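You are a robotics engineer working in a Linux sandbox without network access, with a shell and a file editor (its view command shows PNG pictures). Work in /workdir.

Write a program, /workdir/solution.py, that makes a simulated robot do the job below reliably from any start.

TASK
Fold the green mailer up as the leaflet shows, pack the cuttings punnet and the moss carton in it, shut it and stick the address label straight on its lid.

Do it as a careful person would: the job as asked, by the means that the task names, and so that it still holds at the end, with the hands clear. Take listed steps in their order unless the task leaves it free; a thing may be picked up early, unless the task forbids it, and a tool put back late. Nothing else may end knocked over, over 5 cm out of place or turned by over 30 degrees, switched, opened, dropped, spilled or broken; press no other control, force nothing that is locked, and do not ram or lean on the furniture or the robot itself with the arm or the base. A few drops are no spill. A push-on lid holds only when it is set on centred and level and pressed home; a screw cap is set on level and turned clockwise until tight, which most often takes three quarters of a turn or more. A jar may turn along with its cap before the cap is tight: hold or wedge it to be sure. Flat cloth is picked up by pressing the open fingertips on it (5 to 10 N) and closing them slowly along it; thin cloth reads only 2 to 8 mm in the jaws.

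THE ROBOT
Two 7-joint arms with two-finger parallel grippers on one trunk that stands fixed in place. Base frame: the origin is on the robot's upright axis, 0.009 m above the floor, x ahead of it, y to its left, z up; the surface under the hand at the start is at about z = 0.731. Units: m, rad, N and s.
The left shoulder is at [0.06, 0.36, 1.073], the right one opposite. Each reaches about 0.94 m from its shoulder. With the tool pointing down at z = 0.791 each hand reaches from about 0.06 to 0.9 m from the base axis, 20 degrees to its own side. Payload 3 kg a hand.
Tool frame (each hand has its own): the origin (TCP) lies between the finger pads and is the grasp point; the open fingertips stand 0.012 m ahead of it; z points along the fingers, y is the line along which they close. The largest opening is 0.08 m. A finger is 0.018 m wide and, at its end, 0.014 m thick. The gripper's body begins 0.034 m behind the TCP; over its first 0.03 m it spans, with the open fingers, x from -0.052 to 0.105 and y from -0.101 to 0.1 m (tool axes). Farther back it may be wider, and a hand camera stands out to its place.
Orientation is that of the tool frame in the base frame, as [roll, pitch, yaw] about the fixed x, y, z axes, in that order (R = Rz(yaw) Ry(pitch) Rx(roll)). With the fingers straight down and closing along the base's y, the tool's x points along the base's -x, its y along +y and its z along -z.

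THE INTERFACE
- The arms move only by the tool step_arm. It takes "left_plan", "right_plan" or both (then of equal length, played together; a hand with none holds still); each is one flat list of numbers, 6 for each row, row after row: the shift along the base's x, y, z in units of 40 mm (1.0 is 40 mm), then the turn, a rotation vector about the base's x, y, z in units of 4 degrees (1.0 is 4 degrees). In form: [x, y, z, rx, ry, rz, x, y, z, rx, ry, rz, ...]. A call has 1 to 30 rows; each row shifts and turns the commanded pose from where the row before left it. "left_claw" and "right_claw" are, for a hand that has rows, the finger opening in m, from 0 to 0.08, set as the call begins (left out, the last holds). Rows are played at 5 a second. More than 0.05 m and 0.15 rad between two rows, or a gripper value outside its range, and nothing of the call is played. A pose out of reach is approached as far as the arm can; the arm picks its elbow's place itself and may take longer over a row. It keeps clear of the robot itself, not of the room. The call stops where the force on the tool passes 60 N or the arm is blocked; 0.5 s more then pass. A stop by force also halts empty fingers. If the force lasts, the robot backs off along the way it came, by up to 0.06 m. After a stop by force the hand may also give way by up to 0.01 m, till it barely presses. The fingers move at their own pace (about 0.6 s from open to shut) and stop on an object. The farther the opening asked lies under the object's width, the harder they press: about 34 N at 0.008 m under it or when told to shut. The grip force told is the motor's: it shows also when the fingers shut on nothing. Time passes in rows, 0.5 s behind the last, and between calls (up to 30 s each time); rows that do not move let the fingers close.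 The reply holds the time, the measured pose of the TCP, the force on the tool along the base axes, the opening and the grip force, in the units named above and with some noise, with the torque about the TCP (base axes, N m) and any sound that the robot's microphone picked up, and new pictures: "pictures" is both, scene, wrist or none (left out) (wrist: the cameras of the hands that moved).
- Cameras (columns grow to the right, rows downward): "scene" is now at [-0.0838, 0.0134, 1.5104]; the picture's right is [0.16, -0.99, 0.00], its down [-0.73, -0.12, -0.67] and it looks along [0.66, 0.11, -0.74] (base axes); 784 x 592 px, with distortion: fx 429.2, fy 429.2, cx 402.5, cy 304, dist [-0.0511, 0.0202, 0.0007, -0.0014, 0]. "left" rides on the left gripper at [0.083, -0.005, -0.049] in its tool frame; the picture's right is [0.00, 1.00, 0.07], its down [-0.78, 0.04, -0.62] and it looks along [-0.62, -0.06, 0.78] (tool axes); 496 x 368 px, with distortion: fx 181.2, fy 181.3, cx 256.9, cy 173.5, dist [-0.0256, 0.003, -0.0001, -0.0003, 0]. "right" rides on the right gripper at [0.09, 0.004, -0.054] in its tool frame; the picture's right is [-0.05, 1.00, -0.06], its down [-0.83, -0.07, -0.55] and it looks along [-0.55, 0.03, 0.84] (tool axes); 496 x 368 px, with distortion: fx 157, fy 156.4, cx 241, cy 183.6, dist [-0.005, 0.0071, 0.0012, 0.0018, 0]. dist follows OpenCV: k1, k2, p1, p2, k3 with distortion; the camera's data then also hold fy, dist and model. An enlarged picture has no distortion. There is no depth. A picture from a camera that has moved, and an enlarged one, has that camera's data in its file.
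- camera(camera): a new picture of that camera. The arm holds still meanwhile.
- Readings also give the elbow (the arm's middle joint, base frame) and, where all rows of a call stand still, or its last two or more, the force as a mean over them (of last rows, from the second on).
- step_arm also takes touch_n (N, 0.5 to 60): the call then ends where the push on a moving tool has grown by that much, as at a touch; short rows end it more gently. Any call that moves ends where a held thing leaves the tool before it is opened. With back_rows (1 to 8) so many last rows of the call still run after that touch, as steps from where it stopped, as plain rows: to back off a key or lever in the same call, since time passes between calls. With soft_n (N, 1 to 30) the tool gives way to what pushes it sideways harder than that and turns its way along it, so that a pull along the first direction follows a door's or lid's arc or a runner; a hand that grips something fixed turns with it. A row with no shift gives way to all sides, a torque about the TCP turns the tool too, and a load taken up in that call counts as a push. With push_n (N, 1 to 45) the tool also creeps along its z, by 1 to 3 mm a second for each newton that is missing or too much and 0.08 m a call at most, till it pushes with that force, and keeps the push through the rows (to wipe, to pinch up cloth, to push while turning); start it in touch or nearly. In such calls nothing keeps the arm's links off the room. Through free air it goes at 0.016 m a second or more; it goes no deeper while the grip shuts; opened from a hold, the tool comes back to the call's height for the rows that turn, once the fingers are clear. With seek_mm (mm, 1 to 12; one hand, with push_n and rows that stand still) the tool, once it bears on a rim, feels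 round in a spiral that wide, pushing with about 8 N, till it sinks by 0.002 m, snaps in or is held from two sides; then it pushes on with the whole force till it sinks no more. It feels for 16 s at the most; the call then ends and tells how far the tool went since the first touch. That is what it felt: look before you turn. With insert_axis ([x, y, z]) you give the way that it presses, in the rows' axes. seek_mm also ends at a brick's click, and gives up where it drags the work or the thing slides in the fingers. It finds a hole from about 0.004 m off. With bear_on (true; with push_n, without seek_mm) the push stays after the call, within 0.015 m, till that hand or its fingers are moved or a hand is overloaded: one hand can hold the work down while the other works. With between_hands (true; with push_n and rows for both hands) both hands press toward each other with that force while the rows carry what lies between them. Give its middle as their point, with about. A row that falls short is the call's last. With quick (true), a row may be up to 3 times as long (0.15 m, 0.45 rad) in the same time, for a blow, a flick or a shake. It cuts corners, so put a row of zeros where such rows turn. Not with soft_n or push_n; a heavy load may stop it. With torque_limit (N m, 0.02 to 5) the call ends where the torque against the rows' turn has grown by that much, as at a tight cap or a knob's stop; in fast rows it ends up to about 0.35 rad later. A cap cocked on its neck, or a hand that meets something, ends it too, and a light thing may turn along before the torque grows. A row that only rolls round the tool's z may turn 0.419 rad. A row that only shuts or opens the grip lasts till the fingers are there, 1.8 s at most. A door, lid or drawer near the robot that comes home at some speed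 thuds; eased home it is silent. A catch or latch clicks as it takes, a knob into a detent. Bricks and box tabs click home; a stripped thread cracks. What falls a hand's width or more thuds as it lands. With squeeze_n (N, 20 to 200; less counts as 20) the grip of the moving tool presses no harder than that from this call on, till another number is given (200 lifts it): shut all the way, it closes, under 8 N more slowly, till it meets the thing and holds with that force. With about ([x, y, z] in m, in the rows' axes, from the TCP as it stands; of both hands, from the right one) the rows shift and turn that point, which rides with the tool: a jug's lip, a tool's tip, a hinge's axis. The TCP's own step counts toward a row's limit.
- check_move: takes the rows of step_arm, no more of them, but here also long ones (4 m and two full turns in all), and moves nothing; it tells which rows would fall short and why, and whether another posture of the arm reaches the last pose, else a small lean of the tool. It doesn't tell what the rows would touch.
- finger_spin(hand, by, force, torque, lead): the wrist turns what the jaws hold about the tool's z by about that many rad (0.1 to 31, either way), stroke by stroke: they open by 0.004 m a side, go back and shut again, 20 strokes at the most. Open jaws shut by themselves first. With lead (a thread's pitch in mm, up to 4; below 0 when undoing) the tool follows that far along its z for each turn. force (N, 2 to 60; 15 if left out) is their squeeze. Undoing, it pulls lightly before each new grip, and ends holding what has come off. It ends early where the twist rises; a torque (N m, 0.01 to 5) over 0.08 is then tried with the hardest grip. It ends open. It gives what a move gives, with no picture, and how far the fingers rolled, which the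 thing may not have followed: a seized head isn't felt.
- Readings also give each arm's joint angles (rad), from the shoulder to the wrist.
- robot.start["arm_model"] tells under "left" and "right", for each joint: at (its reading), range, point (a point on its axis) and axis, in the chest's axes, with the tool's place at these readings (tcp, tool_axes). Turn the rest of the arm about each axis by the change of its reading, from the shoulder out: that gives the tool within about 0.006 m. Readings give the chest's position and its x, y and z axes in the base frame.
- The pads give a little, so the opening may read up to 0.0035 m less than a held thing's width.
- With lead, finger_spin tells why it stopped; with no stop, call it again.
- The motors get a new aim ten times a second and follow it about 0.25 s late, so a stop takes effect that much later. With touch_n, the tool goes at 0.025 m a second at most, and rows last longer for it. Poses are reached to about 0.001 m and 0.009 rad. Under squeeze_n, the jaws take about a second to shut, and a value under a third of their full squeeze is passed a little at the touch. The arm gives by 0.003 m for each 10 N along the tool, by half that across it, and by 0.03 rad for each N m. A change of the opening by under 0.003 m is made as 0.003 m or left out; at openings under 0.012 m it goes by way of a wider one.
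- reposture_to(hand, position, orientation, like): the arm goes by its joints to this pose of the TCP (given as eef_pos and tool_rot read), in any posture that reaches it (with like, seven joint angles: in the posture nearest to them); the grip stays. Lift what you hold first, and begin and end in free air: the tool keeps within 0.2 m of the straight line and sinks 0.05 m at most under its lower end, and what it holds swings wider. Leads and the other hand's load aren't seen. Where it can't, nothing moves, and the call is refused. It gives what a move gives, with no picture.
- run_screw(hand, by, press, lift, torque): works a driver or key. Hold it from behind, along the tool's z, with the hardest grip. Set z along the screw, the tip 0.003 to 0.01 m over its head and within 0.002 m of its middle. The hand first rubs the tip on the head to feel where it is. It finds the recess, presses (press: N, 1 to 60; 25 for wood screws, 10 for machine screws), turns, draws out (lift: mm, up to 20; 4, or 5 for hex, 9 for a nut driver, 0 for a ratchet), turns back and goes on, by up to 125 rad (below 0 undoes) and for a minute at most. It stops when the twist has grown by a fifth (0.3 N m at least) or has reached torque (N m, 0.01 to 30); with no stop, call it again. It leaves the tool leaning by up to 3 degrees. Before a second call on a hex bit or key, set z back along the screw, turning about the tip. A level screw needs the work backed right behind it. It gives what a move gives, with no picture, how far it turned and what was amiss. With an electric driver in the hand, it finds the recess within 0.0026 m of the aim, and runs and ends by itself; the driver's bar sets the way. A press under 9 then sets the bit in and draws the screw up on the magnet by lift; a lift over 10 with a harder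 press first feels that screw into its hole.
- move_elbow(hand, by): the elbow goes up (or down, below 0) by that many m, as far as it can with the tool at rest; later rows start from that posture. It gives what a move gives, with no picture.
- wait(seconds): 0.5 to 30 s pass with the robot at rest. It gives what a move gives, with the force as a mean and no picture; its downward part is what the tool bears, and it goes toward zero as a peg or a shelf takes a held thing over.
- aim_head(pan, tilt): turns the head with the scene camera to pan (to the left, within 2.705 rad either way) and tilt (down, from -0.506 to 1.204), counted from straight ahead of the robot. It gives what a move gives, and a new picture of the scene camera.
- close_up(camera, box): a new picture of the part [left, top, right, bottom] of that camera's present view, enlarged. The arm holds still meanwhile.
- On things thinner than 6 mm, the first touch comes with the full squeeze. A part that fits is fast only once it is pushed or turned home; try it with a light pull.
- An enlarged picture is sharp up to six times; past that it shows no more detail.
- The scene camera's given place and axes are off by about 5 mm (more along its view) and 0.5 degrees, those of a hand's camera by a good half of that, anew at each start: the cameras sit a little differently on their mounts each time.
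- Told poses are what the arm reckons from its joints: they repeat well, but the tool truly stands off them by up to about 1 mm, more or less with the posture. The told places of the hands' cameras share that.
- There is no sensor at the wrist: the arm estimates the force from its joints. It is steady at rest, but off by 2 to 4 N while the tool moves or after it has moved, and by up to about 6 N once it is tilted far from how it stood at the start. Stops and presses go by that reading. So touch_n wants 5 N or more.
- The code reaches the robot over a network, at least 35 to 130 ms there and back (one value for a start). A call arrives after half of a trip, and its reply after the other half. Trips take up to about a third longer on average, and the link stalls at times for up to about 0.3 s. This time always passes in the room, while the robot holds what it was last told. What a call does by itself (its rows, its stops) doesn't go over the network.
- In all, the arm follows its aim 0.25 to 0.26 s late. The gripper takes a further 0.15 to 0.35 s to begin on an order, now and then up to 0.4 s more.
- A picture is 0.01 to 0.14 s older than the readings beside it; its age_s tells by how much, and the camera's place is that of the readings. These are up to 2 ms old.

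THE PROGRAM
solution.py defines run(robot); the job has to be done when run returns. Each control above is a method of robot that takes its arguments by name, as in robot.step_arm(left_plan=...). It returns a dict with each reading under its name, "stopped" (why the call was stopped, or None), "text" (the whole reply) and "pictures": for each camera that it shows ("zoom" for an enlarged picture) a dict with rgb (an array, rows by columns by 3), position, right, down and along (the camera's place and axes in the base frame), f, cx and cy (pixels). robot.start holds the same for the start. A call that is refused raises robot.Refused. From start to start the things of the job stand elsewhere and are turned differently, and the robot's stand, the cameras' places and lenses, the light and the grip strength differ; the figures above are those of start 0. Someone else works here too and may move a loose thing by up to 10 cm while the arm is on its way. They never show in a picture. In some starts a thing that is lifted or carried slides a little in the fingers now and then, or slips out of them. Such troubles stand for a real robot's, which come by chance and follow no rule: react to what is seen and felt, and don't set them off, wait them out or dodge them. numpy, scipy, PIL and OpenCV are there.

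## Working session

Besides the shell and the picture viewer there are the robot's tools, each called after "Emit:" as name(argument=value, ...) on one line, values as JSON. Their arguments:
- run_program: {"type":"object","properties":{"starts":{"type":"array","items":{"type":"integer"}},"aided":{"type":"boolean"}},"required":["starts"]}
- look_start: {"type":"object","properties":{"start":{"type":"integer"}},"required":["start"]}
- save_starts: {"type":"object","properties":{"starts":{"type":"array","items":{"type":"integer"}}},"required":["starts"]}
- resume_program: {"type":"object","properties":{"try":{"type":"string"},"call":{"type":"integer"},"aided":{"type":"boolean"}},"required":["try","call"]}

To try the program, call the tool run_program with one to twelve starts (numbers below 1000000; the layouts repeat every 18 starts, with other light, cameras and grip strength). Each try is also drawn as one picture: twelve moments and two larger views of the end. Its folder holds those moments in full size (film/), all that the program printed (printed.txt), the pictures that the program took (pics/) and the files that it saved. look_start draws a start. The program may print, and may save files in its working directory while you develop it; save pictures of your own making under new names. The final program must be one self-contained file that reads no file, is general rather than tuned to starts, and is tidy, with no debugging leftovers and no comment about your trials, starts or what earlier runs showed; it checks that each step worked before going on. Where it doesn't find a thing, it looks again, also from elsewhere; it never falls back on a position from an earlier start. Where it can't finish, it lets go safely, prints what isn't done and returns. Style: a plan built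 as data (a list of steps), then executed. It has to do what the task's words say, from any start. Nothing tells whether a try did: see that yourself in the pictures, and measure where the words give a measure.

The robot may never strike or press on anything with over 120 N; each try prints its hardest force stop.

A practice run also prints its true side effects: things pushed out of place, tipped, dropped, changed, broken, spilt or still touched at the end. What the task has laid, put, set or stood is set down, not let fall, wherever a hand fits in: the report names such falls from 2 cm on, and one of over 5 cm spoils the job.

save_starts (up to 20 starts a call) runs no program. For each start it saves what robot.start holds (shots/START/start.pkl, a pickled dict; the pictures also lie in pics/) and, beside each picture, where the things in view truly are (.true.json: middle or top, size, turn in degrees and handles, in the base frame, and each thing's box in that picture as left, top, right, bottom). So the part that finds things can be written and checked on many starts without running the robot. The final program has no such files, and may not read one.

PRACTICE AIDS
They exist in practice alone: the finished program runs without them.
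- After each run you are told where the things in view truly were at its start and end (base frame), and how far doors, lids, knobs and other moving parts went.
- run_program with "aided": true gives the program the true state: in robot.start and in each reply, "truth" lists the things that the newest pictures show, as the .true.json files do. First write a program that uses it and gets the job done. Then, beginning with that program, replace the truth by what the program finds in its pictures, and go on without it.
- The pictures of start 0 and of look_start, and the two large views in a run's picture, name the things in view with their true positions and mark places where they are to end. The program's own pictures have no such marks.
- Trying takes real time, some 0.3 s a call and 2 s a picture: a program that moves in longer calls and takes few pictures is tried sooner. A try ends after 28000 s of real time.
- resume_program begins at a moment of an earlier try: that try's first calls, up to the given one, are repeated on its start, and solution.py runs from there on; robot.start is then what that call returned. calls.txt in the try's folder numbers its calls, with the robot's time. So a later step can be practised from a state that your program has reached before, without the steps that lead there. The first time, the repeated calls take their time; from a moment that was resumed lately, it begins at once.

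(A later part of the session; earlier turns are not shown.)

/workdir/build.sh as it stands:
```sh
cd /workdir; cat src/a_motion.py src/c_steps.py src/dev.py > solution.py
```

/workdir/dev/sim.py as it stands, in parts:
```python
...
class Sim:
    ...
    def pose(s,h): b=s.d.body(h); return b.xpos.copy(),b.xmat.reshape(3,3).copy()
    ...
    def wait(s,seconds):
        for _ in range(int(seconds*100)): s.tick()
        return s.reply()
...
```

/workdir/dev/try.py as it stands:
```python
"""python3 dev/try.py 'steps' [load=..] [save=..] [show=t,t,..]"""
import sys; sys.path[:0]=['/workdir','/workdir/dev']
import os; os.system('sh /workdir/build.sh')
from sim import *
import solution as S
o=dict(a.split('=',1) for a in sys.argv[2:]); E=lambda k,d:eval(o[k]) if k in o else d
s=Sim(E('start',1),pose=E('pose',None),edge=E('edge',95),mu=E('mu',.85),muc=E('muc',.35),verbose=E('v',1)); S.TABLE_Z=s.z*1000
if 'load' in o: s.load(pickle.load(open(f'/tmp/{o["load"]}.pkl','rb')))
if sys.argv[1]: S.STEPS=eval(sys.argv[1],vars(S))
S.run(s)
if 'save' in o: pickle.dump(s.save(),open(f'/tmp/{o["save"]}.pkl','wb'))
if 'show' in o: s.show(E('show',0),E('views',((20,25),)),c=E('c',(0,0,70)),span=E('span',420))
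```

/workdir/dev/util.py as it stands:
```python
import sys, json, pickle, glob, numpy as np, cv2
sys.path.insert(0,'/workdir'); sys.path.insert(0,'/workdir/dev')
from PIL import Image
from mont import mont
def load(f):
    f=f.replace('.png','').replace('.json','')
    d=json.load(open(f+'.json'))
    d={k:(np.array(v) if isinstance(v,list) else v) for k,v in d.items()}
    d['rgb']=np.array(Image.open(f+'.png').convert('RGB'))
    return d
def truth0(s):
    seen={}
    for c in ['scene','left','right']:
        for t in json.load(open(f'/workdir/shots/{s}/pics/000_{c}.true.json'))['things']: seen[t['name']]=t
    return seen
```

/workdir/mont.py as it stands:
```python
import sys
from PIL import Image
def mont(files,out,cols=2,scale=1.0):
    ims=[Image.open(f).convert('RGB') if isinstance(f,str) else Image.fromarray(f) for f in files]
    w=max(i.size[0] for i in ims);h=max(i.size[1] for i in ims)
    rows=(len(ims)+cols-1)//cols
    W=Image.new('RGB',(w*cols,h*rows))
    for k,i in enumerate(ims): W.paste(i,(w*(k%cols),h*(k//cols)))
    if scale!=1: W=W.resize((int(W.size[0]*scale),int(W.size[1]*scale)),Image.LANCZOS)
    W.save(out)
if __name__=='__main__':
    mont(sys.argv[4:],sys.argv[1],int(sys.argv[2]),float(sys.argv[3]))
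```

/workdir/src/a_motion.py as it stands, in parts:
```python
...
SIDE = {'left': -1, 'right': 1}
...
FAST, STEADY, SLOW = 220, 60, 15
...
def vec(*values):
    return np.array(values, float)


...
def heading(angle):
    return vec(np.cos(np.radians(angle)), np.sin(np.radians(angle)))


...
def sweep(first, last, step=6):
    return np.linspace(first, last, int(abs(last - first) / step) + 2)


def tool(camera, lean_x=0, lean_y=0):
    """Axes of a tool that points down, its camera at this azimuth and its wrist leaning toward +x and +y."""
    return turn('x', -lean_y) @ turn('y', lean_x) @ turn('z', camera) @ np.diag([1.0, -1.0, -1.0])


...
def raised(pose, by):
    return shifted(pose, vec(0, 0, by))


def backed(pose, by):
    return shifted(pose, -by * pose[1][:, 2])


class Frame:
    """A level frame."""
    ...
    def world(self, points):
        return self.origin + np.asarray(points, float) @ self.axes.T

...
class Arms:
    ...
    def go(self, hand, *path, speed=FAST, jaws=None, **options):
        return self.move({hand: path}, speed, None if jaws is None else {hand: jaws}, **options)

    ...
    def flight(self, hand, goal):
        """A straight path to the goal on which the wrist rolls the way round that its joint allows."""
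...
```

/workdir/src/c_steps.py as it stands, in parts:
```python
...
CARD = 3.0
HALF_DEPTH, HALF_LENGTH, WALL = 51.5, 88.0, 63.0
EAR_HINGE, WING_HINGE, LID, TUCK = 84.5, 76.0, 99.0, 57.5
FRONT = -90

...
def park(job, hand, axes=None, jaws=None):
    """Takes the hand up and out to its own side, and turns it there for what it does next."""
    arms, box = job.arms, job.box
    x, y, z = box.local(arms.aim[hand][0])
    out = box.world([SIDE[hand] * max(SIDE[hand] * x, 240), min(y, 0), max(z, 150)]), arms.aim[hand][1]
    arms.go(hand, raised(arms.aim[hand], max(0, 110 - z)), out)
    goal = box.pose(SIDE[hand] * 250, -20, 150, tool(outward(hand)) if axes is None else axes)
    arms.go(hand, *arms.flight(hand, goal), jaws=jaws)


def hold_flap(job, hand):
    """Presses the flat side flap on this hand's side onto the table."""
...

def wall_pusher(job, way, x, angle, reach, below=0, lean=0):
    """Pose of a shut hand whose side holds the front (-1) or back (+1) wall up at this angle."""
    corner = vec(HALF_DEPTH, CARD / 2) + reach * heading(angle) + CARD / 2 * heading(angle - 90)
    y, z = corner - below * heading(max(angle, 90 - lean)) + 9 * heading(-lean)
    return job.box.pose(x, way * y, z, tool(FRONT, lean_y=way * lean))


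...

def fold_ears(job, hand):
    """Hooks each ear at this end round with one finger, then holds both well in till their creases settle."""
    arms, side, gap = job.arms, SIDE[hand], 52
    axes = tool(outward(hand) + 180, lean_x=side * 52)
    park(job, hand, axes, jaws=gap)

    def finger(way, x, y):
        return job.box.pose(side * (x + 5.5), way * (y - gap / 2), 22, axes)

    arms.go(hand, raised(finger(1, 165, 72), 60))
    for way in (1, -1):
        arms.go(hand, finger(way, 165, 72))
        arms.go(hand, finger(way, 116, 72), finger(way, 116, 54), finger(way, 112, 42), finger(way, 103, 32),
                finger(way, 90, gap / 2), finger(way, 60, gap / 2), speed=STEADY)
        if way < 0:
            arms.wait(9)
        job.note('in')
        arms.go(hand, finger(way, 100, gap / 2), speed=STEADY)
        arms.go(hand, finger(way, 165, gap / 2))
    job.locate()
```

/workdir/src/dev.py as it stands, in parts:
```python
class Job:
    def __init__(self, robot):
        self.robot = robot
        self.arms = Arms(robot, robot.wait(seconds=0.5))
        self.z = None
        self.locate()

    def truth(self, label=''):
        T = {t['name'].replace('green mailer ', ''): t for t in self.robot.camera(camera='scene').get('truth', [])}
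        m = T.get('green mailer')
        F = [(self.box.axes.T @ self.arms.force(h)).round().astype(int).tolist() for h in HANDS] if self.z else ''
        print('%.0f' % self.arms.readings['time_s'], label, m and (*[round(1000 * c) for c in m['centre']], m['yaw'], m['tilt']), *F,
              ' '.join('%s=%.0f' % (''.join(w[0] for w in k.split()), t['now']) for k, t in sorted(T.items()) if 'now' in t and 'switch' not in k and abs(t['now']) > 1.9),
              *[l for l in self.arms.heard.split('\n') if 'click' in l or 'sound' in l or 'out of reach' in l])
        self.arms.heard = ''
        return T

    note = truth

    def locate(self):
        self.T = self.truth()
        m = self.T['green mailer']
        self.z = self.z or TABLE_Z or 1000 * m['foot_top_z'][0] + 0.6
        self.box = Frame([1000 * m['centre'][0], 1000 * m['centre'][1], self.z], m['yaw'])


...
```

```bash
cd /workdir && cat dev/sim.py
```

```text
"""Offline replica: floating compliant hands + mailer, kinematic arms for reach checks."""
import sys,pickle,copy; sys.path[:0]=['/workdir','/workdir/dev']
import numpy as np, mujoco, cv2
from scipy.spatial.transform import Rotation as Rot
from scipy.spatial import ConvexHull
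from util import truth0
A=np.array; HANDS=('left','right')
def rect(x0,x1,y0,y1): return [(x0,y0),(x1,y0),(x1,y1),(x0,y1)]
P={'base':(None,(0,0),None,rect(-88,88,-51.5,51.5),0),
 'fw':('base',(0,-51.5),(0,-1),rect(-85.5,85.5,-114.5,-51.5),171),
 'bw':('base',(0,51.5),(0,1),rect(-85.5,85.5,51.5,114.5),171),
 'l':('bw',(0,114.5),(0,1),rect(-78,78,114.5,213.5),156),
 'tf':('l',(0,213.5),(0,1),[(-73,213.5),(73,213.5),(73,251),(67,265),(53,271),(-53,271),(-67,265),(-73,251)],146)}
for n,s in (('r',1),('l',-1)):
    M=lambda pts,t=1:[(s*x,t*y) for x,y in pts]
    for e,t in (('f',-1),('b',1)):
        P[n+e+'e']=(e+'w',(s*84.5,t*80),(s,0),M([(85.5,54.5),(128,54.5),(132,58.5),(132,97),(108,111.5),(85.5,113)],t),58)
    P[n+'ow']=('base',(s*88,0),(s,0),M(rect(88,151,-53,53)),106)
    P[n+'wt']=(n+'ow',(s*151,0),(s,0),M(rect(151,158,-49,49)),100)
    P[n+'iw']=(n+'wt',(s*158,0),(s,0),M([(158,-48.7),(218.7,-46.3),(218.7,46.3),(158,48.7)]),98)
    P[n+'lw']=('l',(s*76,160),(s,0),M([(78,117),(85,118),(100,125),(120,144),(131,160),(131,189.5),(78,208)]),91)
FULL={'f':'front','b':'back','e':'ear','w':'wall'}
def fullname(k):
    if k in('fw','bw','l','tf'): return {'fw':'front wall','bw':'back wall','l':'lid','tf':'tuck flap'}[k]
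    return {'r':'right ','l':'left '}[k[0]]+{'fe':'front ear','be':'back ear','ow':'outer wall','wt':'wall top','iw':'inner wall','lw':'lid wing'}[k[1:]]
def lay(rows): return [(x,y,12-w) for w,x0,x1,y0,y1 in rows for x in(x0,x1) for y in(y0,y1)]
HP={'body':lay([(46,-16,16,-97,97),(52,-19,19,-102,102),(100,-27,27,-102,102),(112,-31,31,-90,90)]),
    'block':lay([(46,-52,-32,-14,14),(82,-52,-32,-14,14)]),'cam':lay([(55,70,105,-14,14),(90,70,105,-14,14)]),
    'stick':[(x,y,12-w) for x,w in((25,90),(25,102),(80,75),(80,87)) for y in(-8,8)],
    'pilot':lay([(115,30,88,-22,22),(160,30,88,-22,22)]),
    'wrist':[(r*np.cos(a),r*np.sin(a),12-w) for w,r in((112,44),(140,55),(290,55)) for a in np.arange(10)*np.pi/5]}
FING=lambda s:[(x,s*y,z) for x,y,z in lay([(0,-8.4,8.4,0,12.8),(.6,-9,9,0,13.3),(17,-9,9,0,13.3)])]
ROOT=lambda s:[(x,s*y,z) for x,y,z in lay([(15,-9,9,.5,13.3),(30,-10.5,10.5,.5,21.5),(38,-11.5,11.5,.5,24.5),(46,-11.5,11.5,.5,24.5)])]
def S(v): return ' '.join('%.6g'%x for x in np.ravel(v))
def quat(R): return Rot.from_matrix(R).as_quat()[[3,0,1,2]]
def segd(a,b,c,d):
    t=np.linspace(0,1,9)[:,None]
    return np.linalg.norm((a+(b-a)*t)[:,None]-(c+(d-c)*t)[None],axis=2).min()
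def rod(a,t):
    K=A([[0,-a[2],a[1]],[a[2],0,-a[0]],[-a[1],a[0],0]]); return np.eye(3)+np.sin(t)*K+(1-np.cos(t))*K@K
class Arm:
    def __init__(s,m,chest):
        s.q0=A(m['at']); s.q=s.q0.copy(); s.rg=A(m['range']); s.pt=A(m['point'])+chest; s.ax=A(m['axis']); s.ax/=np.linalg.norm(s.ax,axis=1)[:,None]
        s.tcp=A(m['tcp'])+chest; s.R0=Rot.from_matrix(A(m['tool_axes']).T).as_matrix()
    def fk(s,q):
        R=np.eye(3); t=np.zeros(3); ps=[];ax=[]
        for i in range(7):
            ps.append(R@s.pt[i]+t); ax.append(R@s.ax[i]); Q=rod(s.ax[i],q[i]-s.q0[i]); t=t+R@(s.pt[i]-Q@s.pt[i]); R=R@Q
        return R@s.tcp+t,R@s.R0,A(ps),A(ax)
    def ik(s,p,R,n=12):
        q=s.q
        for it in range(n):
            a,B,ps,ax=s.fk(q); e=np.r_[p-a,.3*Rot.from_matrix(R@B.T).as_rotvec()]
            if it>1 and np.abs(e).max()<3e-4: break
            J=np.vstack([np.cross(ax,a-ps).T,.3*ax.T])
            lo,hi=q-s.rg[:,0],s.rg[:,1]-q
            g=np.clip(.3-lo,0,1)-np.clip(.3-hi,0,1); g[2]-=.02*q[2]
            Ji=J.T@np.linalg.inv(J@J.T+1e-4*np.eye(6)); dq=Ji@e+(g-Ji@J@g)*(.5 if it<n-4 else 0)
            q=np.clip(q+dq*min(1,.25/np.abs(dq).max()),*s.rg.T)
        s.q=q; return np.abs(e).max()
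    def caps(s):
        a,B,ps,ax=s.fk(s.q); z=B[:,2]; u=ax[4]*np.sign(ax[4]@(ps[3]-ps[4])); n=ax[5]; W=ps[4]
        return {'elbow':(ps[3]-.06*ax[3],ps[3]+.06*ax[3],.06),'fore':(W+.36*u,W+.21*u,.06),'side+':(W+.075*n+.14*u,W+.085*n,.04),'side-':(W-.075*n+.14*u,W-.085*n,.04),'w6':(W,a-.207*z,.052),'wrist':(a-.14*z,a-.25*z,.045),'pilot':(a-.128*z,a-.128*z+.06*B[:,0],.03),'body':(a-.066*z-.072*B[:,1],a-.066*z+.072*B[:,1],.033),'cam':(a-.06*z-.04*B[:,0],a-.06*z+.088*B[:,0],.02)}
class Refused(Exception): pass
class Sim:
    Refused=Refused
    def __init__(s,start=1,pose=None,edge=75,mu=.85,muc=.35,verbose=True):
        st=pickle.load(open(f'/workdir/shots/{start}/start.pkl','rb')); T=truth0(start); s.T=T; s.verbose=verbose
        m=T['green mailer']; z=s.z=m['foot_top_z'][0]; pose=pose or (*m['centre'][:2],m['yaw']); RB=Rot.from_euler('z',pose[2],degrees=True).as_matrix()
        s.mesh={}
        def geom(n,pts,extra): s.mesh[n]=A(pts,float)/1000; return f'<geom name="{n}" type="mesh" mesh="{n}" {extra}/>'
        def body(k):
            par,h,o,poly,L=P[k]
            g=geom(k,[(x-h[0],y-h[1],t) for x,y in poly for t in(-1.5,1.5)],f'density="170" friction="{muc}"')+''.join(body(c) for c in P if P[c][0]==k)
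            if not par: return f'<body name="base" pos="{pose[0]} {pose[1]} {z+.0015}" quat="{S(quat(RB))}"><freejoint/>{g}</body>'
            return f'<body name="{k}" pos="{S((A(h)-P[par][1])/1000)} 0"><joint name="{k}" axis="{o[1]} {-o[0]} 0" range="-3.1 {1.75 if k[1:] in("wt","iw") else 3.1}" armature="2e-5" damping="{L*3e-5}" frictionloss="{L*2e-5}"/>{g}</body>'
        def box(n,c,sz,R,extra,free=''): return f'<body name="{n}" pos="{S(c)}" quat="{S(quat(R))}">{free}'+geom(n,[A([a,b,c_])*sz*500 for a in(-1,1) for b in(-1,1) for c_ in(-1,1)],extra)+'</body>'
        w=body('base')
        w+=f'<geom name="table" type="box" size=".7 .25 .0125" pos="{S(A([*pose[:2],z-.0125])+RB@[.35,.25-edge/1000,0])}" quat="{S(quat(RB))}" friction=".28" priority="1"/>'
        for n in('label feeder','cuttings punnet','moss carton'):
            if n in T: t=T[n]; w+=box(n.split()[1],t['centre'],A(t['size']),Rot.from_euler('z',t['yaw'],degrees=True).as_matrix(),'mass=".04" friction=".35"','' if 'feeder' in n else '<freejoint/>')
        eq=act=ten=''; s.aim={}
        for h in HANDS:
            p=A(st[h+'_eef_pos']); R=Rot.from_euler('xyz',st[h+'_tool_rot']).as_matrix(); s.aim[h]=(p,R); H=h[0].upper(); at=f'pos="{S(p)}" quat="{S(quat(R))}"'
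            w+=f'<body name="m{h}" mocap="true" {at}/><body name="{h}" {at} gravcomp="1"><freejoint/><inertial pos="0 0 0" mass="1" diaginertia=".008 .008 .008"/>'
            w+=''.join(geom(H+n,v,'friction=".5" priority="2"') for n,v in HP.items())
            for c,k in(('+',1),('-',-1)):
                w+=f'<body name="{H}f{c}" gravcomp="1"><joint name="{H}f{c}" type="slide" axis="0 {k} 0" range="0 .04" armature="1" damping="200"/>'+geom(H+'f'+c,FING(k),f'mass=".02" friction="{mu}" priority="2"')+geom(H+'g'+c,ROOT(k),f'mass=".02" friction="{mu}" priority="2"')+'</body>'
            ten+=f'<fixed name="{H}"><joint joint="{H}f+" coef=".5"/><joint joint="{H}f-" coef=".5"/></fixed>'; act+=f'<position tendon="{H}" kp="16000" forcerange="-60 60"/>'
            w+='</body>'; eq+=f'<weld body1="m{h}" body2="{h}" solref="-1200 -35" solimp=".5 .5 .001" torquescale="2"/><joint joint1="{H}f+" joint2="{H}f-" solref="-500 -30" solimp=".5 .5 .001"/>'
        xml=f'<mujoco><compiler angle="radian"/><option timestep=".001" integrator="implicitfast" cone="elliptic" impratio="10"/><default><geom solref=".004 1" solimp=".95 .99 .001"/><joint solreflimit=".004 1"/></default><asset>'+''.join(f'<mesh name="{n}" vertex="{S(v)}"/>' for n,v in s.mesh.items())+f'</asset><worldbody>{w}</worldbody><equality>{eq}</equality><tendon>{ten}</tendon><actuator>{act}</actuator><contact><exclude body1="Lf+" body2="Lf-"/><exclude body1="Rf+" body2="Rf-"/></contact></mujoco>'
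        s.m=mujoco.MjModel.from_xml_string(xml); s.d=mujoco.MjData(s.m)
        s.hn=[k for k in P if P[k][0]]; s.jid=A([s.m.joint(k).id for k in s.hn]); s.qa=s.m.jnt_qposadr[s.jid]; s.M=A([P[k][4]*9e-4 for k in s.hn])
        s.mx=np.full(len(s.hn),13.); s.rest=s.mx*0; s.claw={h:.08 for h in HANDS}
        for n in('Lf+','Lf-','Rf+','Rf-'): s.d.joint(n).qpos=.04
        s.arm={h:Arm(st['arm_model'][h],A(st['chest position'])) for h in HANDS}
        s.film=[]; s.con={}; s.F={h:np.zeros(3) for h in HANDS}; s.names=[s.m.geom(i).name for i in range(s.m.ngeom)]; s.near=(9,''); s.marg={}; s.click=set(); s.sound=''
        s.faces={}
        for _ in range(20): s.tick()
        s.start=dict(st); s.start.update(s.reply()); s.start['pictures']=st['pictures']; s.start['truth']=s.truth()
    def save(s): return copy.deepcopy((s.d.qpos,s.d.qvel,s.d.time,s.d.mocap_pos,s.d.mocap_quat,s.mx,s.rest,s.claw,s.aim,s.arm,s.click))
    def load(s,x):
        s.d.qpos[:],s.d.qvel[:],s.d.time,s.d.mocap_pos[:],s.d.mocap_quat[:],s.mx,s.rest,s.claw,s.aim,s.arm,s.click=copy.deepcopy(x); s.tick(); s.start.update(s.reply()); s.start['truth']=s.truth()
    def crease(s,q):
        s.mx=np.maximum(s.mx,q); band=np.maximum(1.3,.06*s.mx); fast=s.mx-.565*(s.mx-13)+band+.02*s.mx; slow=np.maximum(12,.47*s.mx)
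        s.rest=np.clip(s.rest,q-fast,q+fast*.7); s.rest+=(np.clip(s.rest,q-slow,q+slow*.45)-s.rest)*.01/4
        k=s.M/np.radians(slow); s.m.dof_frictionloss[s.m.jnt_dofadr[s.jid]]=k*np.radians(band)
        return k
    def tick(s):
        q=np.degrees(s.d.qpos[s.qa]); k=s.crease(q); r=s.rest.copy()
        for n in 'rl':
            i=[s.hn.index(n+x) for x in('ow','wt','iw')]
            if n not in s.click and q[i].sum()>267 and abs(q[i[0]]-90)<8: s.click.add(n); s.sound+='\nsound: a click'
            if n in s.click: r[i]=90; k[i]=3
        s.m.qpos_spring[s.qa]=np.radians(r); s.m.jnt_stiffness[s.jid]=k
        s.d.ctrl[:]=[s.claw[h]/2-(.004 if s.claw[h]==0 else 0) for h in HANDS]
        mujoco.mj_step(s.m,s.d,10)
    def sense(s):
        f=np.zeros(6); c={}; s.F={h:np.zeros(3) for h in HANDS}
        for i,(a,b) in enumerate(s.d.contact.geom):
            a,b=s.names[a],s.names[b]
            if 'table' in(a,b) and not(a[0] in'LR' or b[0] in'LR'): continue
            mujoco.mj_contactForce(s.m,s.d,i,f); k='/'.join(sorted(n.rstrip('+-').replace('Lg','Lf').replace('Rg','Rf') for n in(a,b))); c[k]=c.get(k,0)+f[0]; w=f[:3]@s.d.contact.frame[i].reshape(3,3)
            for n,sg in((a,-1),(b,1)):
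                if n[0] in'LR': s.F['left' if n[0]=='L' else 'right']+=sg*w
        for k,v in c.items(): s.con[k]=max(s.con.get(k,0),v)
    def pose(s,h): b=s.d.body(h); return b.xpos.copy(),b.xmat.reshape(3,3).copy()
    def reply(s,stopped=None,text=''):
        r={'stopped':stopped,'text':'stop'+text+s.sound,'time_s':s.d.time,'pictures':{}}; s.sound=''
        for h in HANDS:
            p,R=s.pose(h); H=h[0].upper()
            r.update({h+'_eef_pos':p,h+'_tool_rot':Rot.from_matrix(R).as_euler('xyz'),h+'_force':s.F[h].round(1),h+'_opening':round(float(s.d.joint(H+'f+').qpos[0]+s.d.joint(H+'f-').qpos[0]),4),h+'_grasp_force':0,h+'_joint angles':list(s.arm[h].q.round(2))})
        return r
    def step_arm(s,left_plan=None,right_plan=None,left_claw=None,right_claw=None,touch_n=None,**kw):
        rows={h:A(p).reshape(-1,6) for h,p in zip(HANDS,(left_plan,right_plan)) if p is not None}
        for h,c in zip(HANDS,(left_claw,right_claw)):
            if c is not None: assert h in rows and 0<=c<=.08; s.claw[h]=c
        n=len(next(iter(rows.values()))); assert n<=30
        s.sense(); F0=dict(s.F); stopped=None
        for i in range(n):
            d={h:(r[i,:3]*.04,np.radians(r[i,3:]*4)) for h,r in rows.items()}; a0=dict(s.aim)
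            L=max(np.linalg.norm(x[0]) for x in d.values()); assert L<=.0501
            k=max(20,int(L/.025*100)) if touch_n else 20
            for j in range(1,k+1):
                for h,(a,b) in d.items():
                    t=np.linalg.norm(b); s.aim[h]=(a0[h][0]+a*j/k,rod(b/max(t,1e-12),t*j/k)@a0[h][1]); m=HANDS.index(h)
                    s.d.mocap_pos[m]=s.aim[h][0]; mujoco.mju_mat2Quat(s.d.mocap_quat[m],s.aim[h][1].ravel())
                s.tick()
                if j%4==0:
                    s.sense()
                    if max(np.linalg.norm(s.F[h]) for h in HANDS)>60: stopped='force passed its limit'
                    elif touch_n and max(np.linalg.norm(s.F[h]-F0[h]) for h in d)>touch_n: stopped='touch'
                    if stopped: break
            for h in d:
                a=s.arm[h]; e=a.ik(*s.aim[h]); mg=np.minimum(a.q-a.rg[:,0],a.rg[:,1]-a.q)
                s.marg[h]=min(s.marg.get(h,(9,0)),(round(float(mg.min() if e<.002 else -e),3),int(mg.argmin())+1))
            cl,cr=(s.arm[h].caps() for h in HANDS)
            pl,pr=(A([np.linspace(v[0],v[1],7) for v in c.values()]) for c in(cl,cr)); rr=A([v[2] for v in cl.values()])
            D=np.linalg.norm(pl[:,None,:,None]-pr[None,:,None],axis=-1).min((2,3))-rr[:,None]-rr; ia,ib=np.unravel_index(D.argmin(),D.shape)
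            s.near=min(s.near,(round(float(D.min()),3),list(cl)[ia]+'/'+list(cl)[ib]))
            s.film.append((s.d.time,s.d.qpos.copy()))
            if stopped: break
        for _ in range(50): s.tick()
        s.sense(); s.film.append((s.d.time,s.d.qpos.copy()))
        if stopped:
            for h in (HANDS if 'limit' in stopped else rows):
                s.aim[h]=s.pose(h); s.d.mocap_pos[HANDS.index(h)]=s.aim[h][0]
        return s.reply(stopped)
    def wait(s,seconds):
        for _ in range(int(seconds*100)): s.tick()
        return s.reply()
    def truth(s):
        p,R=s.pose('base'); T=dict(s.T)
        T['green mailer']=dict(T['green mailer'],centre=[round(float(x),4) for x in p],yaw=round(float(np.degrees(np.arctan2(R[1,0],R[0,0]))),1),tilt=round(float(np.degrees(np.arccos(min(1,R[2,2]))))))
        for n in('cuttings punnet','moss carton'):
            if n in T: p,R=s.pose(n.split()[1]); T[n]=dict(T[n],centre=list(p),yaw=np.degrees(np.arctan2(R[1,0],R[0,0])))
        for k,q in zip(s.hn,np.degrees(s.d.qpos[s.qa])): n='green mailer '+fullname(k); T[n]={'name':n,'now':q}
        return list(T.values())
    def camera(s,camera):
        if s.verbose: print('   [',' '.join('%s:%.0f'%kv for kv in s.con.items() if kv[1]>.3),*([s.near] if s.near[0]<.03 else []),*[(h[0],v) for h,v in s.marg.items() if v[0]<.15],']')
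        s.con={}; s.near=(9,''); s.marg={}
        return {'truth':s.truth(),'pictures':s.start['pictures']}
    def close_up(s,camera,box): return {'pictures':{'zoom':None}}
    def draw(s,q,az,el,c,span,W,H):
        d=mujoco.MjData(s.m); d.qpos[:]=q; mujoco.mj_kinematics(s.m,d); b=d.body('base'); R=b.xmat.reshape(3,3); yaw=np.arctan2(R[1,0],R[0,0])
        V=(Rot.from_euler('z',yaw+np.radians(az))*Rot.from_euler('x',-90-el,degrees=True)).as_matrix(); c=b.xpos+Rot.from_euler('z',yaw).apply(c)/1000; k=W/span*1000
        im=np.full((H,W,3),255,'u1'); zb=np.full((H,W),1e9); U,Vv=np.meshgrid(np.arange(W),np.arange(H))
        for n,v in s.mesh.items():
            if n not in s.faces:
                hl=ConvexHull(v); s.faces[n]=[(e,v[np.abs(v@e[:3]+e[3])<2e-5]) for e in np.unique(hl.equations.round(6),axis=0)]
            bd=d.body(int(s.m.geom(n).bodyid[0])); Q=V.T@bd.xmat.reshape(3,3); t=V.T@(bd.xpos-c)
            col=A((230,190,170) if n[0]=='L' else (170,180,240) if n[0]=='R' else (150,150,150) if n not in P else (60,210,220) if n[-1]=='e' and n!='base' else (90,190,90))
            for e,f in s.faces[n]:
                nn=Q@e[:3]
                if nn[2]>-1e-3: continue
                p=(f@Q.T+t)*k+[W/2,H/2,0]; hull=cv2.convexHull((p[:,:2]*16).astype('i4')); mk=np.zeros((H,W),'u1'); cv2.fillConvexPoly(mk,hull,1,8,4); cv2.polylines(mk,[hull],True,2,1,8,4)
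                zz=np.clip(p[0,2]-(nn[0]*(U-p[0,0])+nn[1]*(Vv-p[0,1]))/nn[2],p[:,2].min(),p[:,2].max()); ok=(mk>0)&(zz<zb); zb[ok]=zz[ok]
                im[ok]=col*(.6+.4*abs(nn@[.3,.5,.8])); im[ok&(mk==2)]=40
        return im
    def show(s,times,views=((20,25),),c=(0,0,70),span=420,W=300,H=220,cols=4,out='/tmp/m.png'):
        ts=A([t for t,_ in s.film]); ims=[]
        for t in times:
            for v in views:
                i=np.abs(ts-t).argmin(); im=s.draw(s.film[i][1],*v,c,span,W,H); cv2.putText(im,'%.1f'%ts[i],(2,12),0,.4,(0,0,0)); im[-1]=im[:,-1]=0; ims.append(im)
        ims+=[ims[0]*0]*(-len(ims)%cols); cv2.imwrite(out,np.vstack([np.hstack(ims[i:i+cols]) for i in range(0,len(ims),cols)]))
```

```bash
cd /workdir && ls runs runs/002_start1/pics && cat shots/1/pics/*scene*.true.json | head -c 5000
```

```text
runs:
002_start1
003_start1
004_start1
005_start1
006_start1
006_start17
007_start1
009_start1
010_start1
011_start1
012_start1
013_start1
014_start1
014_start19
015_start1
015_start19
016_start1
016_start19
017_start1
018_start1
019_start1

runs/002_start1/pics:
000_left.json
000_left.png
000_right.json
000_right.png
000_scene.json
000_scene.png
001_left.json
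001_left.png
001_right.json
001_right.png
001_scene.json
001_scene.png
002_zoom.json
002_zoom.png
003_zoom.json
003_zoom.png
004_zoom.json
004_zoom.png
005_zoom.json
005_zoom.png
006_zoom.json
006_zoom.png
007_zoom.json
007_zoom.png
008_zoom.json
008_zoom.png
009_zoom.json
009_zoom.png
010_zoom.json
010_zoom.png
011_zoom.json
011_zoom.png
012_zoom.json
012_zoom.png
013_zoom.json
013_zoom.png
{"time_s": 0.0, "things": [{"name": "green mailer", "centre": [0.487, 0.145, 0.736], "size": [0.176, 0.103, 0.003], "yaw": -99.0, "tilt": 0, "foot_top_z": [0.735, 0.738], "box": [248, 298, 328, 334]}, {"name": "cuttings punnet", "centre": [0.497, -0.423, 0.746], "size": [0.115, 0.046, 0.022], "yaw": -39.0, "tilt": 0, "foot_top_z": [0.735, 0.757], "box": [496, 262, 529, 301]}, {"name": "green mailer inside", "top": [0.491, 0.144, 0.738], "size": [0.132, 0.076], "yaw": -99.0}, {"name": "moss carton", "centre": [0.371, -0.183, 0.743], "size": [0.102, 0.041, 0.017], "yaw": 68.0, "tilt": 0, "foot_top_z": [0.735, 0.752], "box": [409, 322, 456, 349]}, {"name": "address label", "centre": [0.491, -0.254, 0.81], "size": [0.052, 0.076, 0.0], "yaw": -81.0, "tilt": 0, "foot_top_z": [0.809, 0.811], "box": [437, 259, 470, 287]}, {"name": "label feeder", "centre": [0.536, -0.247, 0.772], "size": [0.12, 0.118, 0.075], "yaw": -81.0, "tilt": 0, "foot_top_z": [0.735, 0.81], "box": [413, 239, 476, 300]}, {"name": "mailer leaflet", "centre": [0.689, -0.357, 0.876], "size": [0.42, 0.155, 0.283], "yaw": -103.0, "tilt": 0, "foot_top_z": [0.735, 1.018], "box": [392, 132, 563, 258]}, {"name": "light switch rocker", "centre": [0.873, 0.11, 1.188], "handles": [[0.873, 0.109, 1.167]], "moves": "turns", "axis": [-0.21, -0.98, 0.0], "pivot": [0.874, 0.109, 1.188], "now": 7.0, "shut_open": [-7.0, 7.0], "box": [246,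 28, 275, 59]}, {"name": "green mailer right inner wall", "centre": [0.457, -0.042, 0.736], "handles": [[0.453, -0.065, 0.736]], "moves": "turns", "axis": [-0.99, 0.16, 0.0], "pivot": [0.462, -0.011, 0.736], "now": -0.0, "shut_open": [90.0, 0.0], "box": [354, 299, 381, 333]}, {"name": "green mailer back wall", "centre": [0.57, 0.131, 0.736], "moves": "turns", "axis": [-0.16, -0.99, 0.0], "pivot": [0.538, 0.136, 0.736], "now": -0.0, "shut_open": [90.0, 0.0], "box": [258, 278, 329, 298]}, {"name": "green mailer left back ear", "centre": [0.585, 0.238, 0.736], "handles": [[0.584, 0.255, 0.736]], "moves": "turns", "axis": [0.99, -0.16, 0.0], "pivot": [0.584, 0.215, 0.736], "now": 0.0, "shut_open": [90.0, 0.0], "box": [240, 279, 263, 298]}, {"name": "green mailer lid", "centre": [0.65, 0.118, 0.736], "moves": "turns", "axis": [-0.16, -0.99, 0.0], "pivot": [0.6, 0.126, 0.736], "now": -0.0, "shut_open": [90.0, 0.0], "box": [266, 251, 330, 279]}, {"name": "green mailer left lid wing", "centre": [0.666, 0.217, 0.736], "handles": [[0.679, 0.238, 0.736]], "moves": "turns", "axis": [0.99, -0.16, 0.0], "pivot": [0.661, 0.194, 0.736], "now": 0.0, "shut_open": [90.0, 0.0], "box": [250, 253, 272, 279]}, {"name": "green mailer right wall top", "centre": [0.463, -0.008, 0.736], "moves": "turns", "axis": [-0.99, 0.16, 0.0], "pivot": [0.463, -0.005, 0.736], "now": -0.0, "shut_open": [90.0, 0.0], "box": [351, 299, 355, 333]}, {"name": "clear pane", "centre": [0.295, -0.527, 0.793], "size": [0.112, 0.003, 0.103], "yaw": -138.0, "tilt": 2, "foot_top_z": [0.741, 0.844], "box": [563, 303, 630, 346]}, {"name": "green mailer left outer wall", "centre": [0.507, 0.263, 0.736], "moves": "turns", "axis": [0.99, -0.16, 0.0], "pivot": [0.502, 0.232, 0.736], "now": -0.0, "shut_open": [90.0, 0.0], "box":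 [221, 298, 257, 334]}]}
```

View /workdir/start0/pics/000_scene.png

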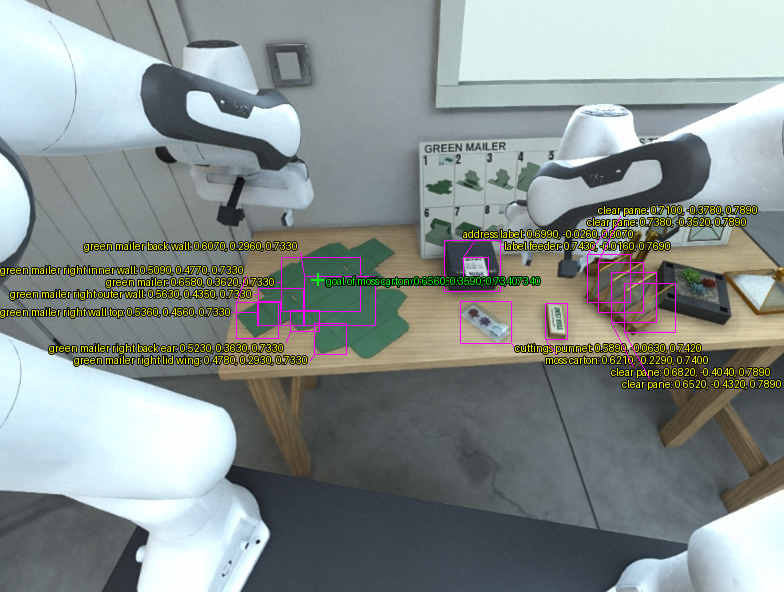

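```bash
cd /workdir && python3 mont.py /tmp/a.png 4 0.45 runs/002_start1/pics/0{02,03,04,05,06,07,08,09,10,11,12,13}_zoom.png && cat dev/e8.py dev/e9.py dev/ecommon.py
```

```text
def d2(a): return A([np.cos(np.radians(a)),np.sin(np.radians(a))])
def push(h,out,L,a,phi,s=14,camup=False):
    c=A([0,1.5])+L*d2(a)+1.5*d2(a-90)-s*d2(max(a,phi))+9*d2(phi-90)
    o=A([*out,0.]); V=lambda v:o*v[0]+A([0,0,v[1]])
    return tip(*(A([*h,0.])+V(c)),V(d2(phi+(90 if camup else -90))),-V(d2(phi)))
def run(robot):
    global O,RB
    setup(robot)
    b=Bot(robot)
    mode=int(robot.start['pictures']['scene']['f']*10)==3922
    def F(h='left'): return (RB.T@b.force(h)).round(1)[1:]
    def re():
        global O,RB
        m=b.truth()['green mailer']; O=A(m['centre'][:2]+[O[2]]); RB=rz(m['yaw'])
    H=lambda x,y,z:tip(x,y,z+2.3,(0,1,0),(0,-.26,-.966))
    b.move(left=[tip(-230,-30,250,(-1,0,0))])
    b.move(right=[H(20,30,150),H(20,30,10)],claw={'right':.07})
    b.move(right=[H(20,30,-3)],step=.003)
    if not mode: b.move(right=[H(20,-25,-3)],step=.01); re()
    else: b.move(right=[H(20,30,-7)],step=.003)
    h=(-40,-51.5); out=(0,-1)
    P=lambda a:push(h,out,63-np.interp(a,[0,60],[2.5,0]),a,90,np.interp(a,[0,90],[9,13]))
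    def go(a0,a1):
        b.move(left=[P(x) for x in np.linspace(a0,a1,int(abs(a1-a0)/5)+2)])
        print(a1,F(),end=''); b.truth()
    if mode:
        p,R=P(0)
        b.move(left=[(p+RB@[0,-.012,.15],R),(p+RB@[0,-.012,0],R)],claw={'left':0}); b.move(left=[(p,R)],step=.003)
        a0=0
        for a in (50,90,40,120,135,150,60,160,172,130,60,180,60):
            go(a0,a); a0=a
            if a==40:
                G=lambda z:tip(165,0,z+3.8,(1,0,0),(-.42,0,-.91))
                b.move(right=[H(20,30,30),H(165,30,40),G(30),G(8)],claw={'right':.055}); b.move(right=[G(-5)],step=.003); re(); h=(12,-51.5)
            if a==172: b.zoom(B(0,-30,0),.35)
        b.zoom(B(0,-30,0),.35)
        b.move(left=[(P(70)[0]+[0,0,.06],P(70)[1])])
        Q=lambda a,dz=0:tip(12,-51.5-50*d2(a)[0]+10.5,1.5+50*d2(a)[1]+dz,(0,-1,0))
        b.move(left=[Q(115,60),Q(115)])
        for a in (80,70,55,30):
            pp=[Q(x) for x in list(range(100,a,-5))+[a]]
            b.move(left=pp); print(a,F(),end=''); b.truth()
            b.move(left=pp[::-1]+[Q(105)]); b.truth()
    else:
        Q=lambda a,dz=0:tip(-40,-51.5-45*d2(a)[0]-9+1.5*d2(a)[1],1.5+45*d2(a)[1]+1.5*d2(a)[0]+dz,(0,-1,0))
        b.move(left=[Q(0,150),Q(0,6)],claw={'left':0})
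        for a in (-8,-15,-25,-40,-60):
            pp=[Q(x) for x in list(range(0,a,-3))+[a]]
            b.move(left=pp,touch_n=20); print(a,F(),end=''); b.truth()
            if b.last['stopped']: b.move(left=[Q(0,6)]); b.truth(); break
            b.move(left=pp[::-1]+[Q(0,6)]); b.truth()
def run(robot):
    global O,RB
    setup(robot)
    b=Bot(robot)
    mode=int(robot.start['pictures']['scene']['f']*10)==3922
    F=lambda h='left':RB.T@b.force(h)
    if not mode:
        rng=np.random.default_rng(0); out=[]
        home={'left':A([.5,.42,1.0]),'right':A([.48,-.2,1.0])}
        for i in range(70):
            c=A([rng.uniform(.42,.55),rng.uniform(.05,.25),.95]); R={}
            for h,s in(('left',1),('right',-1)):
                R[h]=rx(-s*rng.uniform(-10,35))@ry(rng.uniform(-20,10))@rz(-s*rng.uniform(-40,170))@DOWN
            try:
                b.move(**{h:[(home[h],b.aim[h][1]),(home[h],rz(-s*70)@DOWN),(home[h],R[h])] for h,s in(('left',1),('right',-1))})
                b.move(right=[(c,R['right'])],left=[(c+[rng.uniform(-.15,.2),.34,rng.uniform(-.04,.08)],R['left'])])
                b.move(left=[(c+[rng.uniform(-.05,.05),-.05,rng.uniform(-.04,.06)],R['left'])],step=.012)
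                msg=b.last['stopped']
            except RuntimeError as e: msg=str(e)
            out.append([msg]+[list(map(float,b.last[h+k])) for k in('_joint angles','_force') for h in HANDS]); json.dump(out,open('arms.json','w'))
            try: b.move(left=[(b.aim['left'][0]+[0,.08,0],b.aim['left'][1])],right=[(b.aim['right'][0]-[0,.08,0],b.aim['right'][1])])
            except RuntimeError: pass
        return
    b.move(left=[tip(-230,-30,250,(-1,0,0))],claw={'left':0})
    b.move(right=[tip(120,0,150,(1,0,0)),tip(120,0,10,(1,0,0))],claw={'right':.06}); b.move(right=[tip(120,0,-14,(1,0,0))],step=.003)
    for name,g,z in(('shut',0,(0,0,-1)),('open',.04,(0,0,-1)),('p5',.04,(.087,0,-1)),('p15',.04,(.268,0,-1)),('p25',0,(.466,0,-1)),('r8',0,(0,-.14,-1)),('r20',0,(0,-.364,-1)),('r35',.08,(0,-.7,-1))):
        z0=32 if g>.05 else 5; T=lambda x,zz:tip(x,0,zz,(-1,0,0),z)
        b.move(left=[T(-130,z0+30),T(-130,z0+10)],claw={'left':g}); f0=F()
        b.move(left=[T(-120,z0+10)],step=.004); fa=F(); b.move(left=[T(-130,z0+10)],step=.004); fb=F()
        b.move(left=[T(-130,-10)],step=.002,touch_n=6); zt=loc(b,'left')[2]; ft=F()[2]-f0[2]
        b.move(left=[T(-130,zt-7)],step=.003); zp=loc(b,'left')
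        b.move(left=[T(-110,zt-7)],step=.004); f1=F(); b.move(left=[T(-140,zt-7)],step=.004); f2=F()
        print(name,'z',zt,round(ft,1),zp,'N %.1f T %.1f free %.1f'%((f1[2]+f2[2])/2-f0[2],(f2[0]-f1[0])/2,(fb[0]-fa[0])/2))
        b.move(left=[T(-130,50)])
    b.truth()
    for cam in((-1,0,0),(0,-1,0)):
        b.move(left=[tip(-155,-128,50,cam)],claw={'left':0}); r=[]
        for d in(1,2,4,8,14,20,28,38):
            b.move(left=[tip(-155,-128,-d,cam)]); b.move(left=[tip(-155,-85,-d,cam)],step=.002,touch_n=7); r.append(loc(b,'left')[1:].tolist()); b.move(left=[tip(-155,-128,-d,cam)])
        print(cam,r)
    b.move(left=[tip(-155,-128,50,cam)],right=[tip(120,0,50,(1,0,0))])
def B(x,y,z): return O+RB@A([x,y,z])/1000
def tip(x,y,z,cam=(0,-1,0),zax=(0,0,-1)):
    R=RB@frame(zax,cam)
    return (B(x,y,z)-0.012*R[:,2],R)
def loc(b,h):
    p,R=b.pose(h); return (RB.T@(p+0.012*R[:,2]-O)*1000).round(1)
def setup(robot):
    global O,RB
    T={t['name']:t for t in robot.start['truth']}
    m=T['green mailer']
    O=A(m['centre'][:2]+[m['foot_top_z'][0]]); RB=rz(m['yaw'])
def fpose(h,out,L,a,cam,inter=2,half=13.5):
    """finger pose that holds a flap (hinge point h, outward direction out) at angle a"""
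    c,s=np.cos(np.radians(a)),np.sin(np.radians(a))
    r=L-inter*max(0,1-a/70)
    if a<=90: u,z=r*c+1.5*s,1.5+r*s-1.5*c-np.interp(a,[0,20,65,90],[-0.8,0,1,8])
    else: u,z=(L-8)*c+1.5*s,1.5+(L-8)*s-1.5*c
    p=A(h)+A(out)*(u+half)
    return tip(p[0],p[1],z,cam)
```

View /tmp/a.png

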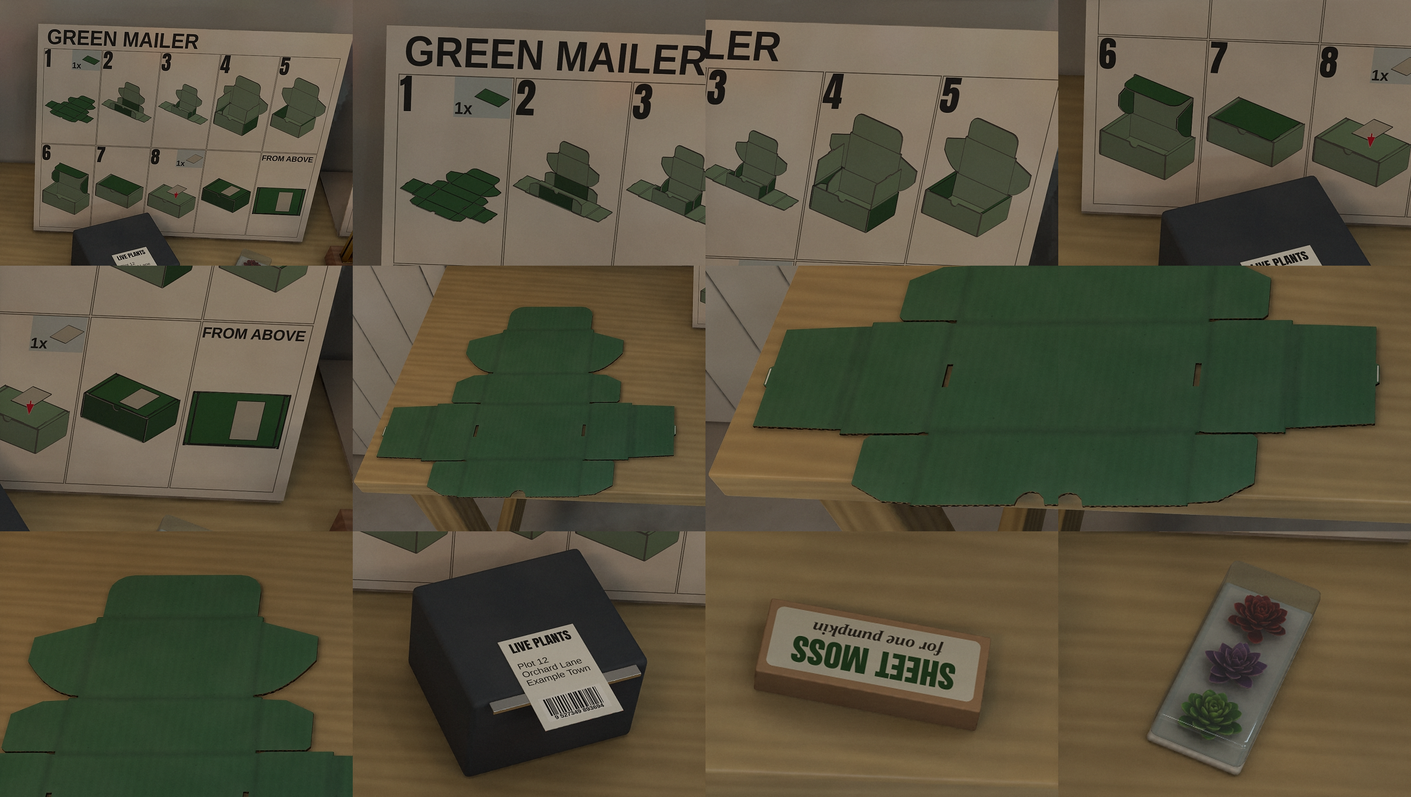

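```bash
cd /workdir && python3 - <<'E'
s=open('src/c_steps.py').read()
a=s.index('def wall_pusher'); b=s.index('def fold_ears')
new='''def pusher(job, way, x, angle, reach, below=0, lean=0, aside=0):
    """Pose of a shut hand whose side holds the front (-1) or back (+1) wall up at this angle."""
    corner = vec(HALF_DEPTH, CARD / 2) + reach * heading(angle) + CARD / 2 * heading(angle - 90)
    y, z = corner - below * heading(max(angle, 90 - lean)) + 9 * heading(-lean)
    return job.box.pose(x, way * y, z, tool(FRONT, aside, way * lean))


def drag(job, hand, dx, dy, dyaw=0):
    arms, box = job.arms, job.box
    touching = box.pose(0, 25, CARD, tool(FRONT))
    arms.go(hand, *arms.flight(hand, raised(touching, 120)), raised(touching, 8), jaws=76)
    arms.go(hand, raised(touching, -6), speed=SLOW)
    job.note('pressed')
    arms.go(hand, Frame(box.world([dx, dy, 0]), box.yaw + dyaw).pose(0, 25, CARD - 6, tool(FRONT)), speed=STEADY)
    job.note('dragged')
    arms.go(hand, raised(arms.aim[hand], 30), speed=STEADY)
    job.locate()


def lift_lid(job):
    """Lifts the lid off the table by the friction of a finger on the tuck flap's side edge."""
    arms, reach = job.arms, 183
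    park(job, 'left', tool(FRONT), jaws=0)
    hold_flap(job, 'right')
    job.locate()

    def finger(angle, overlap, low=0):
        y, z = reach * heading(angle)
        return job.box.pose(overlap - TUCK_SIDE - FINGER, HALF_DEPTH + y, z - low, tool(FRONT))

    arms.go('left', finger(0, -10, -130), finger(0, -10, -7))
    arms.go('left', finger(0, -10, 1), finger(0, 7, 1), speed=SLOW)
    job.note('pressed')
    arms.go('left', *[finger(a, 7 + a / 20) for a in sweep(0, 56, 3)], speed=STEADY)
    job.note('lifted')
    arms.go('left', *[finger(a, 9) for a in sweep(56, 30)], finger(28, -15), speed=2 * STEADY)
    job.locate()


def raise_back(job):
    arms, length = job.arms, WALL + LID + TUCK
    rest = job.angle('back wall')

    def at(angle, reach, below):
        return pusher(job, 1, -36, angle, reach, below, np.interp(angle, [45, 100], [0, 25]),
                      np.interp(angle, [45, 100], [0, -20]))

    beside = at(rest, length + 14, 22)
    arms.go('left', raised(arms.aim['left'], 50), raised(beside, 50), beside)
    arms.go('left', *[at(a, length - np.interp(a, [rest, 70], [6, 2]), 20) for a in sweep(rest, 126)], speed=2 * STEADY)
    job.note('over')
    arms.go('left', at(126, 52, 0), speed=2 * STEADY)
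    arms.go('left', at(132, 52, 0), at(140, 52, 0), at(148, 52, 0), speed=SLOW)
    arms.wait(10)
    job.note('held')
    arms.go('left', at(126, 52, 0), *[at(a, length, 20) for a in sweep(122, 70, 10)], speed=2 * STEADY)
    arms.go('left', raised(arms.aim['left'], 60))
    job.locate()


def raise_front(job):
    arms = job.arms
    park(job, 'right', tool(FRONT, 0, -25), jaws=0)
    hold_flap(job, 'left')
    job.locate()

    def at(angle, reach, below):
        return pusher(job, -1, 36, angle, reach, below, np.interp(angle, [60, 120], [25, 12]),
                      np.interp(angle, [30, 100], [0, 12]))

    beside = at(0, WALL + 8, 16)
    arms.go('right', backed(beside, 130), beside)
    arms.go('right', *[at(a, WALL - np.interp(a, [0, 50], [4, 0]), np.interp(a, [0, 90], [16, 11]))
                       for a in sweep(0, 126)], speed=STEADY)
    job.note('over')
    arms.go('right', at(132, 52, 0), at(140, 52, 0), at(148, 52, 0), speed=SLOW)
    arms.wait(10)
    job.note('held')
    arms.go('right', *[at(a, WALL, 11) for a in sweep(132, 60, 10)], speed=STEADY)
    arms.go('right', raised(arms.aim['right'], 60))
    job.locate()


'''
s=s[:a]+new+s[b:]
s=s.replace("FRONT = -90","TUCK_SIDE, FINGER = 73.0, 13.3\nFRONT = -90")
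s=s.replace("""    out = box.world([SIDE[hand] * max(SIDE[hand] * x, 240), min(y, 0), max(z, 150)]), arms.aim[hand][1]
""","""    out = box.world([SIDE[hand] * max(SIDE[hand] * x, 250), y, max(z, 150)]), arms.aim[hand][1]
""")
open('src/c_steps.py','w').write(s)
d=open('src/dev.py').read()
d=d.replace("    note = truth\n","    note = truth\n\n    def angle(self, name):\n        return self.T[name]['now']\n")
d=d[:d.index('STEPS =')]+"STEPS = [(park, 'right'), (drag, 'left', 0, -14), (lift_lid,), (raise_back,), (park, 'left'), (raise_front,), (fold_ears, 'right'), (hold_flap, 'right'), (fold_ears, 'left'), (park, 'right')]\n"+d[d.index('\n\ndef run'):]
open('src/dev.py','w').write(d)
E
time python3 dev/try.py '' save=a
```

```text
   [  ]
1  (487, 145, 736, -99.0, 0) 
   [ Lf/base:16 ]
8 pressed (487, 145, 736, -99.0, 0) [0, 0, 15] [0, 0, 0] 
   [ Lf/base:21 ]
9 dragged (475, 147, 736, -99.0, 0) [0, 3, 16] [0, 0, 0] 
   [ Lf/base:17 ]
10  (474, 147, 736, -99.0, 0) [0, 0, 0] [0, 0, 0] 
   [ Rf/riw:26 ]
19  (474, 147, 737, -99.0, 0) [0, 0, 0] [-2, 0, 23] 
   [ Rf/riw:27 Lf/table:14 Lf/tf:6 ]
24 pressed (476, 147, 737, -100.1, 0) [-6, 4, 3] [0, -1, 24] 
   [ Lf/table:3 Lf/tf:5 Rf/riw:26 ]
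28 lifted (477, 148, 737, -100.4, 0) [0, 0, 0] [-1, 0, 25] 
   [ Rf/riw:26 ]
30  (478, 149, 737, -100.4, 0) [0, 0, 0] [-1, 0, 25] 
TROUBLE raise_back force passed its limit
   [ Rf/riw:26 Lf/table:57 ]
33  (478, 149, 737, -100.5, 0) [0, 31, 54] [-2, 0, 23] 
real	0m7.852s
user	0m7.538s
sys	0m0.197s
```

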